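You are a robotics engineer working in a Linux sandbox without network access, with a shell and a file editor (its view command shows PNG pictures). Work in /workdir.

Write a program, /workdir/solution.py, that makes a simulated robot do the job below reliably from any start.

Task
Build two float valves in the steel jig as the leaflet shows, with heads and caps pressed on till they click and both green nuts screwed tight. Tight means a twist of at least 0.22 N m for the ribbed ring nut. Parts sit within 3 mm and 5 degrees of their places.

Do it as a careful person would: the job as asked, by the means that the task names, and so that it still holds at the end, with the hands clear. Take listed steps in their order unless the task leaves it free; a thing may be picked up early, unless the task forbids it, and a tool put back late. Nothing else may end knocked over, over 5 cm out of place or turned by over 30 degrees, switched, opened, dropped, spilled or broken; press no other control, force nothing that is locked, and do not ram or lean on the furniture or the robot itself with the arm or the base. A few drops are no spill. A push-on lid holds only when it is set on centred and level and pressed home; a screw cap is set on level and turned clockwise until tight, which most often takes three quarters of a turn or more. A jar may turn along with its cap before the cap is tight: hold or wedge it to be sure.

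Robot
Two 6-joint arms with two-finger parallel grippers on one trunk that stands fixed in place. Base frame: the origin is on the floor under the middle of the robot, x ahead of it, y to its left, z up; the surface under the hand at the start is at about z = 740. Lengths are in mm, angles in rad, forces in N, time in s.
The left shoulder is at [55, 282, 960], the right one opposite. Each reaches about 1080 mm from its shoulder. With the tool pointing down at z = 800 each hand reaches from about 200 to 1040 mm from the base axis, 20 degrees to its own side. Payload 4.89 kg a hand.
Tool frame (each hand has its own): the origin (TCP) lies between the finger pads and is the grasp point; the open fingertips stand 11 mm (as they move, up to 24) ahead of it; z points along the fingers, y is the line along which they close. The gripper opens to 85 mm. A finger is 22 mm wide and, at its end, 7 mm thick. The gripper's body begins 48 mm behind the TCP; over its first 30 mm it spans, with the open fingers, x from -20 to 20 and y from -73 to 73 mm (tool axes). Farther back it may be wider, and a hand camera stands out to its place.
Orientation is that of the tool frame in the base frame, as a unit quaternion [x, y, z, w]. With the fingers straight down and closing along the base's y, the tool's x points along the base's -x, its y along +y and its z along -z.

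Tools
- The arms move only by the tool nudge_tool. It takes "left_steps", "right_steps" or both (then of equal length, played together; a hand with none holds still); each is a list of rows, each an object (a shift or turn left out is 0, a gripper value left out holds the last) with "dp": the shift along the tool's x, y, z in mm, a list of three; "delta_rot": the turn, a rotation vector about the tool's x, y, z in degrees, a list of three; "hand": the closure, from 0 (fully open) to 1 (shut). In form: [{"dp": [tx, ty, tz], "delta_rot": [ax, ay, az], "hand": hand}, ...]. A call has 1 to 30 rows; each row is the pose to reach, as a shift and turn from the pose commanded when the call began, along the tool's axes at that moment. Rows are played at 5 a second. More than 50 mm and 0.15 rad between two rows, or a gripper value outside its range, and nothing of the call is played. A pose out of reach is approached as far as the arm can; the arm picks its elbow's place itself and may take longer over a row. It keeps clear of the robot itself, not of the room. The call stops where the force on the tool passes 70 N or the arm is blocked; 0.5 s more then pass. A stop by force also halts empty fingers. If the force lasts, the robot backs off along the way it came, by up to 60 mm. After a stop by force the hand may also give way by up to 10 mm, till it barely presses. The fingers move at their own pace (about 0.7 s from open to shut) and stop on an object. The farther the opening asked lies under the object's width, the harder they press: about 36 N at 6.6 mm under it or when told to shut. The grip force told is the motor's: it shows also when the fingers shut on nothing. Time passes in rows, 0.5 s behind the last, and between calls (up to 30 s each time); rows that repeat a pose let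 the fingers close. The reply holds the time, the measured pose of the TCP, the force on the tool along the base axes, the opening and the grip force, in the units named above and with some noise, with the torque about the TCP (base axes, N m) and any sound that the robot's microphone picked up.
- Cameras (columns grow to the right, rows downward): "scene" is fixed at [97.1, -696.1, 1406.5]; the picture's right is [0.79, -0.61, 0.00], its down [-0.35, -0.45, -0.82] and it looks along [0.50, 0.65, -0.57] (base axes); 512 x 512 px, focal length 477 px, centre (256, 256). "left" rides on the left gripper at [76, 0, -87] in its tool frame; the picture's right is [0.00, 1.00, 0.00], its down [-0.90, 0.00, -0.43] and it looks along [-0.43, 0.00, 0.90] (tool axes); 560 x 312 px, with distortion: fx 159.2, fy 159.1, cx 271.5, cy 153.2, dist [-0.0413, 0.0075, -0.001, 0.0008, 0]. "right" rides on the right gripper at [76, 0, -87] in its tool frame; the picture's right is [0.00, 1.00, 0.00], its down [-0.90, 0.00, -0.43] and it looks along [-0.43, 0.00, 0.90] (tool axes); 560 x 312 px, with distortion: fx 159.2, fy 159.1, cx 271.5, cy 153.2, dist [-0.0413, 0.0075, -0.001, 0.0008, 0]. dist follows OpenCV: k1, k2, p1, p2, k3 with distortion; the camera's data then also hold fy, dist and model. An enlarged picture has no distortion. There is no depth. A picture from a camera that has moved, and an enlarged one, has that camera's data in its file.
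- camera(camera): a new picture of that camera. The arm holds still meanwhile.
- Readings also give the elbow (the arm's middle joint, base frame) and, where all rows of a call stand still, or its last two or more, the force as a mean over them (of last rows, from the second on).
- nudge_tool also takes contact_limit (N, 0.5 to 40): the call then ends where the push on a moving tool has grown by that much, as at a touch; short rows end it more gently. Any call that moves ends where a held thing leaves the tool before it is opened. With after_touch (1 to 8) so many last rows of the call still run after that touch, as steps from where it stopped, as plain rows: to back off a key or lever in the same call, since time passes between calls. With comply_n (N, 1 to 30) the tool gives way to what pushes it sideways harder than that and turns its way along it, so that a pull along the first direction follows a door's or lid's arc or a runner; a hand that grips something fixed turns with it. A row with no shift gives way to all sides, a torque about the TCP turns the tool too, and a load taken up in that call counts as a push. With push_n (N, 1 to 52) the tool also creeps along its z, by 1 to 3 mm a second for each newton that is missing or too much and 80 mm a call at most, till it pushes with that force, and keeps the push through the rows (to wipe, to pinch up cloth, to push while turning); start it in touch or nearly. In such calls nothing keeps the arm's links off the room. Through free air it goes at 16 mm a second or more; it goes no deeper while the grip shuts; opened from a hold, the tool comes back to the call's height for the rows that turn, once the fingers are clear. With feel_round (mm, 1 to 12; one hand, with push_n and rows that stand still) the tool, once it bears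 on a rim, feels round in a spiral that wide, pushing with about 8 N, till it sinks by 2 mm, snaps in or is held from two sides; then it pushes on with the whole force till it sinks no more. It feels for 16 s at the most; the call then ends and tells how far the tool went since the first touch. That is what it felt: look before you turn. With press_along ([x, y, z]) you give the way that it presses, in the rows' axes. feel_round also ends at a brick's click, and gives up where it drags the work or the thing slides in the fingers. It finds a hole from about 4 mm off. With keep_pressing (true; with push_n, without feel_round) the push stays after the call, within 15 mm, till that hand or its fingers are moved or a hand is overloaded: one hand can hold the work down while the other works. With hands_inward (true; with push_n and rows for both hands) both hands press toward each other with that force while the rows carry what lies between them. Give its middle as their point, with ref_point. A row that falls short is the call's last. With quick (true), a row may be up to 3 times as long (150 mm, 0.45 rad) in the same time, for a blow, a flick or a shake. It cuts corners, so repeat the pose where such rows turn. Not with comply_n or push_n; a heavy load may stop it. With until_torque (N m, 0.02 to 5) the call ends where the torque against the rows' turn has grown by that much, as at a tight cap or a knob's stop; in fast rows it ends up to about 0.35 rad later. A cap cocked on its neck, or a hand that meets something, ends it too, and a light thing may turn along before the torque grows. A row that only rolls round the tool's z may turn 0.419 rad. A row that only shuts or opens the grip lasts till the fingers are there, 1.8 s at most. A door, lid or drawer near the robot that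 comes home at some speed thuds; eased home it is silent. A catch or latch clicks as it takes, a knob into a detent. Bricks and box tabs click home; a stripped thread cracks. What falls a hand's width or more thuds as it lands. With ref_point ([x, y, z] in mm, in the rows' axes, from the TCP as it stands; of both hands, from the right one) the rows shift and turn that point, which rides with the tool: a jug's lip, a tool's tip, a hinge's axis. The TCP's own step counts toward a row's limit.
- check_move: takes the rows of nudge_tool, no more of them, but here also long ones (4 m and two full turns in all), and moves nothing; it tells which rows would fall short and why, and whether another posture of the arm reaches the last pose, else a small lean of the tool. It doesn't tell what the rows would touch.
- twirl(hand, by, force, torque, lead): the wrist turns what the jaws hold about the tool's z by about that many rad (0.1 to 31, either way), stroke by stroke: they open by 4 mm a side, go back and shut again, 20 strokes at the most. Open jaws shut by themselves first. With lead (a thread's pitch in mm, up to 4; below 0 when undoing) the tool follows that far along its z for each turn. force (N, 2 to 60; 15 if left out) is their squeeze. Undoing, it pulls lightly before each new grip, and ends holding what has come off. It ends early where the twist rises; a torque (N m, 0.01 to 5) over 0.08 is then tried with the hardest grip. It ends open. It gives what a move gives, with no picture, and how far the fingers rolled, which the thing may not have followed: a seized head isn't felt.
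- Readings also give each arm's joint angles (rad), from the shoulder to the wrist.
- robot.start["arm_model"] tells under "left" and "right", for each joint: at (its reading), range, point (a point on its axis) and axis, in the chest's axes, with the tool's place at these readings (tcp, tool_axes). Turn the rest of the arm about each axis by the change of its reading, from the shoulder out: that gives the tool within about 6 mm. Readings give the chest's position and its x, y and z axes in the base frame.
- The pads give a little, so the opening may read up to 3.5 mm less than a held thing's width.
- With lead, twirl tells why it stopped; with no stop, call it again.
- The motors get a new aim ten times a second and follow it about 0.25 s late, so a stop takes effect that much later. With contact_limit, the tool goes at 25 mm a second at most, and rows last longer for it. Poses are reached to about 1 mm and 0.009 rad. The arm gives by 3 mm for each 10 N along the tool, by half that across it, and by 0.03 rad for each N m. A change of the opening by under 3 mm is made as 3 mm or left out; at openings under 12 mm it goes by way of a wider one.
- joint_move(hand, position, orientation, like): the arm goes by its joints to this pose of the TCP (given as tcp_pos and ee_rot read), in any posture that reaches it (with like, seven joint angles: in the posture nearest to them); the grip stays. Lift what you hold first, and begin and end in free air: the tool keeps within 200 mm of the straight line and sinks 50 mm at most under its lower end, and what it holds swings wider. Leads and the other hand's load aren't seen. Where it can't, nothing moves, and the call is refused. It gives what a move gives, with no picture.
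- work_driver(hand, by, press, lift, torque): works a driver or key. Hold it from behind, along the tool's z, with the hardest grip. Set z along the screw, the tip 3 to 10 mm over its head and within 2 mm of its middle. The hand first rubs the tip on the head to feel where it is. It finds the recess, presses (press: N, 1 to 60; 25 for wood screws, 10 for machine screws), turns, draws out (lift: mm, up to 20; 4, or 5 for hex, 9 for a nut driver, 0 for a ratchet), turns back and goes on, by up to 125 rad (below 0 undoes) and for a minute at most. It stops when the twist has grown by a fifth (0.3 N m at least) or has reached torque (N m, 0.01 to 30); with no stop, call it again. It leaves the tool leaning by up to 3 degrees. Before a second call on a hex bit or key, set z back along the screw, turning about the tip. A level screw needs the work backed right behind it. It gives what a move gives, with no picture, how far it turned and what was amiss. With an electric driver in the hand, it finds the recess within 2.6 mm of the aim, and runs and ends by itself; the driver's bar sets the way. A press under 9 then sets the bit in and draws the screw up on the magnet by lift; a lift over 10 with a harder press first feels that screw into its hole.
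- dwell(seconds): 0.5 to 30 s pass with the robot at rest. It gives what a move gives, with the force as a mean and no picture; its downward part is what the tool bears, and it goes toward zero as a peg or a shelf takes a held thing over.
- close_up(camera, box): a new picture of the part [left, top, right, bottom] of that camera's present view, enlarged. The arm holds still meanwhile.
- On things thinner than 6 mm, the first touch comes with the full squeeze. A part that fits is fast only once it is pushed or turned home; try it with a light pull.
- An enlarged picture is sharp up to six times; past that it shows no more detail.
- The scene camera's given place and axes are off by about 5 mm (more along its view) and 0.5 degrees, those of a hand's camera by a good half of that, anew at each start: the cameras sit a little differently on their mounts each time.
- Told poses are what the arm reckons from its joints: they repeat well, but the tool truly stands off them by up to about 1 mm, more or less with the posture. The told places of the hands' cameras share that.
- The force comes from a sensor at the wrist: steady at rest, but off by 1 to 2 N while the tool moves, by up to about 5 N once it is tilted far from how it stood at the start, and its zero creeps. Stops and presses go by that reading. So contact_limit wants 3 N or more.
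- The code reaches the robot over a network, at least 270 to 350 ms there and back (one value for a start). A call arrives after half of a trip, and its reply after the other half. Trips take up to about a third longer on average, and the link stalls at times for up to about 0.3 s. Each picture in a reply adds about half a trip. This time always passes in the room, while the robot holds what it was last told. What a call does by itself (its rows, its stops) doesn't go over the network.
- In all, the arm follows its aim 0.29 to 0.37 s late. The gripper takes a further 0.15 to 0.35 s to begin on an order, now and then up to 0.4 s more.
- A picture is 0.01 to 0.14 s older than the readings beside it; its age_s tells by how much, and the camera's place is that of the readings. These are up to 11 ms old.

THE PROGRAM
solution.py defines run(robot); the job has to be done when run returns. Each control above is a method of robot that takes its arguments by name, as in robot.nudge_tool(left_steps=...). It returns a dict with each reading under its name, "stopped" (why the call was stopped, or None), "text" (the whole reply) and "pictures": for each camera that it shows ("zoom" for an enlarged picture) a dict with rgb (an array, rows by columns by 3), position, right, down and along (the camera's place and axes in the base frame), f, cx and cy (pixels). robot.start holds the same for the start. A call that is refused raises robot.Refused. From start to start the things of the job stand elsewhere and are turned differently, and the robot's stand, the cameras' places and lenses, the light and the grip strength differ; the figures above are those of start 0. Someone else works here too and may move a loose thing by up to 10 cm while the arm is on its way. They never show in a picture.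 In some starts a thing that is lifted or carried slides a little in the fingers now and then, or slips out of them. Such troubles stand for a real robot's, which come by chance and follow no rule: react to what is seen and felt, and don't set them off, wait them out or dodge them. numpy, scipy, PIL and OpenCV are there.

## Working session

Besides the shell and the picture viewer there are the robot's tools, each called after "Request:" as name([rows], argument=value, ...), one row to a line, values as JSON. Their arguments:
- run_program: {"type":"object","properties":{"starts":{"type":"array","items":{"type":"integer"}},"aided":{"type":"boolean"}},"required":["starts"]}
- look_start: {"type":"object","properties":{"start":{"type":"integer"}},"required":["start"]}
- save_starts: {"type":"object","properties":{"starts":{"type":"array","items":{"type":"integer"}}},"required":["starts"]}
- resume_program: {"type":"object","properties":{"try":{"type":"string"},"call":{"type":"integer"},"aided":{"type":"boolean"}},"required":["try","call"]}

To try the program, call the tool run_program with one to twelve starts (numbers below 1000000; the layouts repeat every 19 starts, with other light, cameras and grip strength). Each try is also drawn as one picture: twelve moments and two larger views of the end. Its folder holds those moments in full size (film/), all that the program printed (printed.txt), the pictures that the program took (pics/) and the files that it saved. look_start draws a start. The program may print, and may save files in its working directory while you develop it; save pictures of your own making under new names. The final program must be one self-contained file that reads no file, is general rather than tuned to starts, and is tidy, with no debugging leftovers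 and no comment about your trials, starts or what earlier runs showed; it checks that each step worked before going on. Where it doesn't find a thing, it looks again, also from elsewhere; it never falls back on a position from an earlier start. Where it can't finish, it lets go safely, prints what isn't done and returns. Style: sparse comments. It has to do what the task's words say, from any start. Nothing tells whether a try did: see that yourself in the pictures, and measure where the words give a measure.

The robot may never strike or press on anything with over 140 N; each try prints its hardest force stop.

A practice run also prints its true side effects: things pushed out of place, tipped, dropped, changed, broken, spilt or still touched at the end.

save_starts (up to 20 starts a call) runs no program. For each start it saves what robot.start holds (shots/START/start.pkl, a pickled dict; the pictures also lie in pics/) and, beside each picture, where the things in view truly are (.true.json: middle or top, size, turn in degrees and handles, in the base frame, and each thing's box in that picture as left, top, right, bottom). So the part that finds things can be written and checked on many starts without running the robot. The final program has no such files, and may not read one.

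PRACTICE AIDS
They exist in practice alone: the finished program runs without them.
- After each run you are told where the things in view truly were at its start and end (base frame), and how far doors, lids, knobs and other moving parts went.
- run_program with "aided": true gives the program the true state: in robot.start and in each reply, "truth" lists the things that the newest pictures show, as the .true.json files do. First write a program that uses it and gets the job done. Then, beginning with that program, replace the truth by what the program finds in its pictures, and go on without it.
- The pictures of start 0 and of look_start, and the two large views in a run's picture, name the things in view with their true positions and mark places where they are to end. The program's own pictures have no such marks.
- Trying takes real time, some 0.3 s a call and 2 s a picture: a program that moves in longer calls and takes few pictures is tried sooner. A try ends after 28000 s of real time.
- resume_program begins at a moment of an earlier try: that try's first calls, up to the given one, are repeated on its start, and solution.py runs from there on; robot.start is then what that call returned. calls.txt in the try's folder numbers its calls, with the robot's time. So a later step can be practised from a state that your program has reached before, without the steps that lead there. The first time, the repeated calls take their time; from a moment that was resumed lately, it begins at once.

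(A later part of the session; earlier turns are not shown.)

View /tmp/a.png

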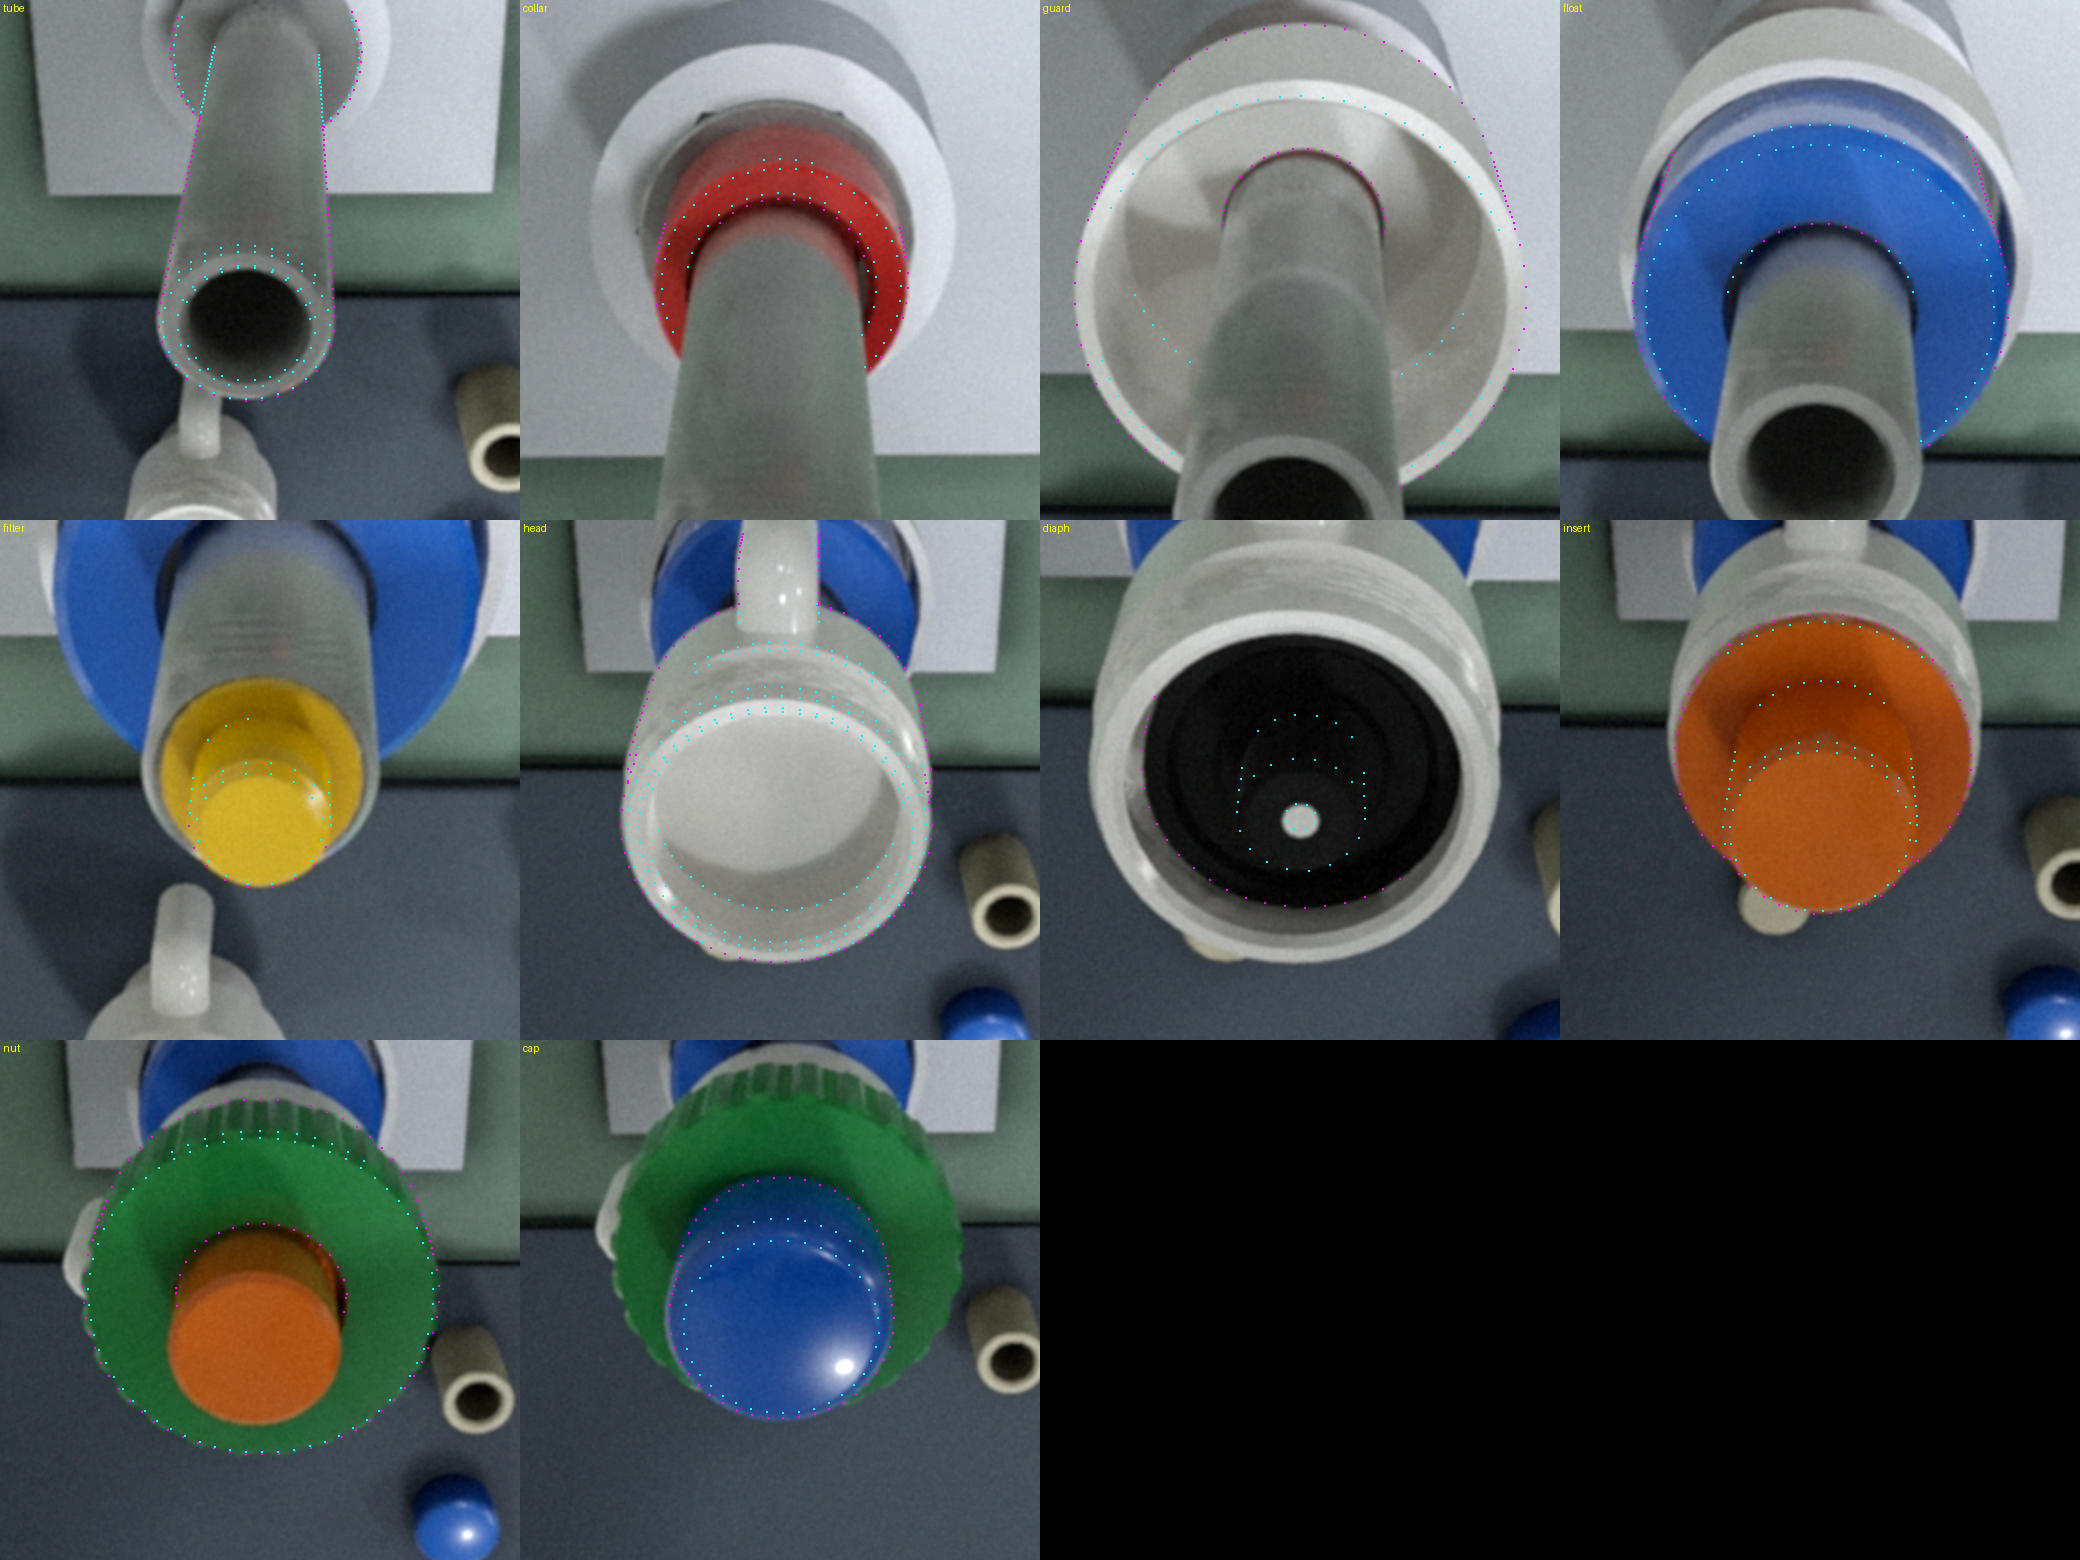

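```bash
cd /workdir && ls && wc -l src/* dev/*.py
```

```text
dev
pics
runs
shots
solution.py
src
start0
tr.py
  115 src/10_base.py
  180 src/15_shapes.py
   72 src/20_view.py
  168 src/25_fit.py
  177 src/40_hand.py
   54 dev/base0.py
   11 dev/devlog.py
   25 dev/kin.py
   84 dev/lib.py
   11 dev/mlog.py
   14 dev/mont.py
   50 dev/p_geo.py
   86 dev/p_mech.py
   12 dev/p_survey.py
   16 dev/p_t.py
 1075 total
```

```bash
cd /workdir && cat src/10_base.py src/15_shapes.py src/20_view.py
```

```text
"""Builds two float valves in the steel jig, as the leaflet shows."""
import itertools
from functools import cached_property, lru_cache

import cv2
import numpy as np
from scipy.spatial.transform import Rotation

X, Y, Z = np.eye(3)
DOWN = np.diag([-1.0, 1.0, -1.0])
TABLE, MAT = 740.0, 746.0
norm = np.linalg.norm

# Hue and its tolerance, then where saturation and brightness fade in and out.
COLOURS = {
    "red": (0, 9, (0.3, 0.5, 2, 3), (0.1, 0.2, 8, 9)),
    "orange": (23, 8, (0.4, 0.55, 2, 3), (0.2, 0.35, 8, 9)),
    "yellow": (46, 8, (0.4, 0.55, 2, 3), (0.2, 0.35, 8, 9)),
    "green": (135, 20, (0.28, 0.42, 2, 3), (0.1, 0.2, 8, 9)),
    "blue": (218, 14, (0.38, 0.55, 2, 3), (0.1, 0.2, 8, 9)),
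    "beige": (45, 18, (0.08, 0.13, 0.42, 0.55), (0.2, 0.35, 8, 9)),
    "white": (0, 180, (-2, -1, 0.07, 0.11), (0.7, 1.0, 8, 9)),
    "grey": (0, 180, (-2, -1, 0.07, 0.11), (0.3, 0.45, 1.5, 2.0)),
    "black": (0, 180, (-2, -1, 0.13, 0.24), (-2, -1, 0.25, 0.38)),
}


class Trouble(Exception):
    """A step went wrong and may be tried again."""


class Slipped(Trouble):
    """The part left the fingers."""


def note(*words):
    pass


def unit(v):
    v = np.asarray(v, float)
    return v / np.maximum(norm(v, axis=-1, keepdims=True), 1e-9)


def dot(a, b):
    return np.einsum("...i,...i", a, b)


def turn(axis, degrees):
    return cv2.Rodrigues(unit(axis) * np.radians(degrees))[0]


def spin(vector):
    return cv2.Rodrigues(np.asarray(vector, float))[0]


def rotvec(R):
    return Rotation.from_matrix(R).as_rotvec()


def angle(a, b):
    return np.degrees(np.arctan2(norm(np.cross(a, b)), np.dot(a, b)))


def swing(a, b):
    """The smallest rotation that takes direction a to b."""
    axis = np.cross(a, b)
    if norm(axis) < 1e-6:
        axis = np.cross(a, X if abs(a[0]) < 0.9 else Y)
    return turn(axis, angle(a, b))


def heading(v):
    return np.degrees(np.arctan2(v[1], v[0]))


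def wrap(degrees, period=360):
    return (degrees + period / 2) % period - period / 2


def ramp(x, low, high):
    return np.clip((x - low) / (high - low), 0, 1)


class Pose:
    def __init__(self, p, R=np.eye(3)):
        self.p, self.R = np.array(p, float), np.array(R, float)

    def __matmul__(self, other):
        if isinstance(other, Pose):
            return Pose(self.p + self.R @ other.p, self.R @ other.R)
        return np.asarray(other, float) @ self.R.T + self.p

    def inv(self):
        return Pose(-self.R.T @ self.p, self.R.T)

    def shifted(self, by):
        return Pose(self.p + by, self.R)

    def turned(self, R, about):
        return Pose(about + R @ (self.p - about), R @ self.R)

    @property
    def axis(self):
        return self.R[:, 2]


MOUNT = Pose([76, 0, -87], turn(Y, -25.44) @ turn(Z, 90))


def tip_ahead(opening):
    """How far the fingertips stand ahead of the TCP."""
    return 11 + 0.93 * (np.sqrt(57.1 ** 2 - (opening / 2 - 5) ** 2) - 43)




def circle(count):
    around = (np.arange(count) + 0.5) * 2 * np.pi / count
    return np.c_[np.cos(around), np.sin(around), np.zeros(count)]


def line(a, b, step):
    count = max(1, int(norm(np.subtract(b, a)) / step + 0.5))
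    return a + np.outer((np.arange(count) + 0.5) / count, np.subtract(b, a))


def edge_rows(points, tangents, outward, play):
    """Rows of: place, direction, the way out of the body (zero on a crease), likely error."""
    rows = np.zeros((len(points), 10))
    rows[:, :3], rows[:, 3:6], rows[:, 6:9], rows[:, 9] = points, tangents, outward, play
    return rows


class Turned:
    """A body of revolution, from the corners (radius, height, chamfer) of its section."""
    CELL = 0.2

    def __init__(self, name, colour, corners, lines=(), vague=(0, 0)):
        self.name, self.colour, self.lines, self.vague = name, colour, lines, vague
        plain, section = np.array([corner[:2] for corner in corners], float), []
        for i, corner in enumerate(corners):
            ways = (plain[i - 1], plain[(i + 1) % len(plain)]) if corner[2:] else (plain[i],)
            section += [plain[i] + unit(way - plain[i]) * sum(corner[2:]) for way in ways]
        self.section = np.array(section)
        self.sides = np.roll(self.section, -1, 0) - self.section
        self.radius, self.height = self.section.max(0)
        self.middle = Z * self.height / 2
        self.size = np.hypot(self.radius, self.height / 2)

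    @cached_property
    def field(self):
        r, z = np.meshgrid(np.arange(0, self.radius + 12, self.CELL), np.arange(-12, self.height + 12, self.CELL))
        at, gap, inside = np.dstack([r, z]), np.inf, False
        for a, side in zip(self.section, self.sides):
            if a[0] or side[0]:
                along = np.clip(dot(at - a, side) / dot(side, side), 0, 1)
                gap = np.minimum(gap, norm(at - a - along[..., None] * side, axis=-1))
                if side[1]:
                    crosses = (z > a[1]) != (z > a[1] + side[1])
                    inside ^= crosses & (r < a[0] + side[0] * (z - a[1]) / side[1])
        return np.where(inside, -gap, gap).astype(np.float32)

    def distance(self, points):
        column = np.hypot(points[..., 0], points[..., 1]) / self.CELL
        row = (points[..., 2] + 12) / self.CELL
        i, j = np.clip(row, 0, len(self.field) - 1), np.minimum(column, self.field.shape[1] - 1)
        beyond = np.hypot(row - i, column - j) * self.CELL
        return self.field[(i + 0.5).astype(int), (j + 0.5).astype(int)] + beyond

    @cached_property
    def cloud(self):
        rings = [point for a, side in zip(self.section, self.sides) for point in [a, *line(a, a + side, 3)]]
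        return np.vstack([circle(int(2 * r) + 1) * r + Z * z for r, z in rings])

    def edges(self, eye):
        normals = unit(self.sides[:, ::-1] * [1, -1])
        lengths = norm(self.sides, axis=1)
        rows = []
        for i, (r, z) in enumerate(self.section):
            if r > 0 and not self.vague[0] < z < self.vague[1]:
                out = circle(int(np.clip(3 * r, 16, 64)))
                points = out * r + Z * z
                before, after = (out * n[0] + Z * n[1] for n in (normals[i - 1], normals[i]))
                a, b = dot(before, unit(eye - points)), dot(after, unit(eye - points))
                convex = dot(self.sides[i - 1], normals[i]) > 0
                rim = (a * b < 0) & convex
                play = 0.45 if min(lengths[i - 1], lengths[i]) < 2.5 else 0.25
                found = edge_rows(points, np.cross(Z, out), (before + after) * rim[:, None], np.where(rim, 0.12, play))
                rows.append(found[rim | (np.minimum(a, b) > 0.22)])
            n = normals[i]
            cosine = (n[0] * r + n[1] * (z - eye[2])) / (n[0] * np.hypot(*eye[:2]) + 1e-9)
            if lengths[i] > 2.5 and n[0] > 0.1 and abs(cosine) < 1:
                steps = line(self.section[i], self.section[i] + self.sides[i], 2.5)
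                for sign in (1, -1):
                    out = turn(Z, heading(eye) + sign * np.degrees(np.arccos(cosine))) @ X
                    rows.append(edge_rows(steps[:, :1] * out + steps[:, 1:] * Z, n[0] * Z - n[1] * out,
                                          n[0] * out + n[1] * Z, 0.12))
        rows += [edge_rows(line(a, b, 2), unit(b - a), 0, 0.15) for a, b in self.lines]
        return np.vstack(rows)


class Head(Turned):
    """The valve's head: a turned body with a bent spout on its x side."""
    BORE = 5.5
    PATH = np.array([[20, 0, 29], [25.5, 0, 28.6], [28.3, 0, 26.3], [29, 0, 23], [29, 0, 5.8]])

    def __init__(self, *section, **details):
        super().__init__(*section, **details)
        self.size += 8

    def distance(self, points):
        gap = np.inf
        for a, b in zip(self.PATH, self.PATH[1:]):
            along = np.clip(dot(points - a, b - a) / dot(b - a, b - a), 0, 1)
            gap = np.minimum(gap, norm(points - a - along[..., None] * (b - a), axis=-1))
        spout = np.maximum(gap - self.BORE, self.PATH[-1, 2] - points[..., 2])
        return np.minimum(super().distance(points), spout)

    @cached_property
    def cloud(self):
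        rings = [centre + circle(12) @ swing(Z, unit(b - a)).T * self.BORE
                 for a, b in zip(self.PATH, self.PATH[1:]) for centre in [*line(a, b, 3), b]]
        return np.vstack([super().cloud, *rings])

    def edges(self, eye):
        rows = [super().edges(eye)]
        for a, b in zip(self.PATH, self.PATH[1:]):
            centres = line(a, b, 1.5)
            across = unit(np.cross(b - a, eye - centres))
            rows += [edge_rows(centres + out * self.BORE, unit(b - a), out, 0.15) for out in (across, -across)]
        out = circle(20)
        end = self.PATH[-1] + out * self.BORE
        rim = dot(out, eye - end) * dot(-Z, eye - end) < 0
        return np.vstack(rows + [edge_rows(end, np.cross(Z, out), out - Z, 0.15)[rim]])


class Blocks:
    """A body made of boxes, each given by two corners."""

    def __init__(self, boxes):
        boxes = np.sort(np.array(boxes, float), axis=1)
        self.centres, self.halves = boxes.mean(1), (boxes[:, 1] - boxes[:, 0]) / 2
        low, high = boxes[:, 0].min(0), boxes[:, 1].max(0)
        self.middle, self.size = (low + high) / 2, norm(high - low) / 2

    def distance(self, points):
        gap = np.inf
        for centre, half in zip(self.centres, self.halves):
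            x, y, z = (np.abs(points[..., k] - centre[k]) - half[k] for k in range(3))
            outside = np.sqrt(np.maximum(x, 0) ** 2 + np.maximum(y, 0) ** 2 + np.maximum(z, 0) ** 2)
            gap = np.minimum(gap, outside + np.minimum(np.maximum(np.maximum(x, y), z), 0))
        return gap

    @cached_property
    def cloud(self):
        points = []
        for centre, half in zip(self.centres, self.halves):
            grid = np.stack(np.meshgrid(*(np.linspace(-1, 1, int(h / 3) + 2) for h in half)), -1).reshape(-1, 3)
            points.append(centre + half * grid[np.abs(grid).max(1) == 1])
        return np.vstack(points)


@lru_cache(maxsize=None)
def gripper(opening, whole=True):
    """The fingers at an opening in whole mm; with `whole`, also the palm, camera and wrist."""
    h, t = opening / 2, tip_ahead(opening)
    finger = [[(-11, h, t - 37.5), (11, h + 7, t)], [(-8, h + 7, t - 45), (8, h + 14.5, t - 6)],
              [(-14, h + 7, t - 56), (14, h + 24, t - 36)], [(-14, h + 7, t - 70), (14, h + 33, t - 45)]]
    body = []
    if whole:
        finger += [[(-19.5, h + 1, t - 62), (19.5, h + 16, t - 40)], [(-20, 0, -100), (20, min(h + 42, 73), -48)]]
        body = [[(-38, -38, -170), (38, 38, -88)], [(30, -14, -120), (101, 14, -82)]]
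    return Blocks(finger + [np.array(box) * [1, -1, 1] for box in finger] + body)


def polygon(radius, z, count):
    corners = circle(count) @ turn(Z, 180 / count).T * radius + Z * z
    return list(zip(corners, np.roll(corners, 1, 0)))


TUBE = Turned("tube", "grey", [(8, 0), (10.4, 0, 1), (10.4, 36), (16.2, 36), (16.2, 46), (20, 46), (20, 49, 0.6),
                               (11, 49), (11, 170, 0.6), (8, 170, 0.6)], vague=(30, 45))
COLLAR = Turned("collar", "red", [(11.75, 0, 1), (17, 0, 1), (17, 24, 1), (11.75, 24, 1)])
GUARD = Turned("guard", "white", [(11.75, 0, 1), (28.5, 0, 1.8), (28.5, 36), (26.5, 36), (26.5, 3.5), (11.75, 3.5)])
FLOAT = Turned("float", "blue", [(12.25, 0, 1), (24.3, 0, 2), (24.3, 50, 2), (12.25, 50)])
FILTER = Turned("filter", "yellow", [(0, 0), (6.6, 0, 2), (6.6, 32), (9, 32), (9, 34), (6.2, 34), (6.2, 44, 0.7), (0, 44)])
HEAD = Head("head", "white", [(11.3, 0, 1.2), (14.9, 0), (14.9, 15.4), (21, 19.4), (21, 37.7), (20, 37.7), (20, 52, 0.8),
                              (16.8, 52, 0.8), (16.8, 43), (0, 43), (0, 31), (11.3, 31)])
DIAPHRAGM = Turned("diaphragm", "black", [(0, 0), (16, 0), (16, 4), (6, 4), (6, 13.7), (0, 13.7)], polygon(1.55, 14, 8))
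INSERT = Turned("insert", "orange", [(7, 0, 1), (16, 0, 1), (16, 5), (18.5, 5), (18.5, 8), (11, 8), (11, 27, 0.8),
                                     (0, 27), (0, 12), (7, 12)])
NUT = Turned("nut", "green", [(20.5, 0), (24.7, 0), (24.7, 16, 0.8), (12, 16), (12, 13), (20.5, 13)])
CAP = Turned("cap", "blue", [(11.2, 0, 1), (14.4, 0), (14.4, 16, 2), (0, 16), (0, 13), (11.2, 13)])
SOCKET = Turned("socket", "grey", [(0, 0), (27, 0), (27, 52), (0, 52)], polygon(20.25, 52.01, 6))


class View:
    """An enlarged picture of a hand's camera."""

    def __init__(self, picture, hand):
        self.hand, self.opening = hand, hand.opening
        self.rgb = np.asarray(picture["rgb"])
        self.size = np.array(self.rgb.shape[1::-1])
        self.f, self.centre = picture["f"], np.array([picture["cx"], picture["cy"]]) - 0.5
        axes = np.array([picture["right"], picture["down"], picture["along"]]).T
        self.tool = Pose(picture["position"], Rotation.from_matrix(axes).as_matrix()) @ MOUNT.inv()
        self.picture = picture
        self.shares = {}

    @property
    def camera(self):
        return self.tool @ self.hand.mount

    def project(self, points):
        local = self.camera.inv() @ points
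        return self.f * local[..., :2] / np.maximum(local[..., 2:], 1) + self.centre

    def shows(self, points, margin=2):
        pixels = self.project(points)
        return ((pixels > margin) & (pixels < self.size - 1 - margin)).all(-1)

    def flatten(self, image, origin, step, size, **options):
        """The picture laid onto a level grid that begins at `origin`."""
        back = self.camera.inv()
        lens = np.array([[self.f, 0, self.centre[0]], [0, self.f, self.centre[1]], [0, 0, 1]])
        H = lens @ np.c_[back.R[:, :2] * step, back @ origin]
        return cv2.warpPerspective(image, H, tuple(size), flags=cv2.INTER_LINEAR | cv2.WARP_INVERSE_MAP, **options)

    @cached_property
    def balanced(self):
        return cv2.GaussianBlur((self.rgb * self.hand.balance).astype(np.float32), (0, 0), 0.7)

    @cached_property
    def hsv(self):
        return cv2.split(cv2.cvtColor(cv2.GaussianBlur(self.balanced, (0, 0), 0.7), cv2.COLOR_RGB2HSV))

    @cached_property
    def tones(self):
        """Lightness and two colour axes, in which equal steps are about equally plain."""
        r, g, b = cv2.split(np.log(self.balanced + 0.25))
        return cv2.merge([(r + g + b) / 3, 1.5 * (r - g), 1.2 * ((r + g) / 2 - b)])

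    def share(self, colour):
        """How well each pixel fits a colour, from 0 to 1."""
        if colour not in self.shares:
            hue, saturation, value = self.hsv
            middle, width, saturations, values = COLOURS[colour]
            fits = ramp(np.abs(wrap(hue - middle)), width + 6, width)
            for x, (a, b, c, d) in ((saturation, saturations), (value, values)):
                fits = fits * ramp(x, a, b) * ramp(x, d, c)
            self.shares[colour] = fits.astype(np.float32)
        return self.shares[colour]

    def white_balance(self):
        """Gains that make the brightest greys neutral and the bench top's green 1."""
        pixels = cv2.GaussianBlur(self.rgb.astype(np.float32), (0, 0), 1.5).reshape(-1, 3)
        greys = pixels[np.ptp(pixels, axis=1) < 0.2 * pixels.max(1)]
        white = greys[greys.sum(1) > np.percentile(greys.sum(1), 95)].mean(0)
        r, g, b = (pixels / white).T
        return 1 / white / np.median(g[(g > 1.06 * r) & (g > 1.04 * b)])


def sample(image, pixels):
    flat = pixels.reshape(-1, pixels.shape[-2], 2).astype(np.float32)
    found = cv2.remap(image, flat, None, cv2.INTER_LINEAR, borderMode=cv2.BORDER_REPLICATE)
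    return found.reshape(pixels.shape[:-1] + image.shape[2:])
```

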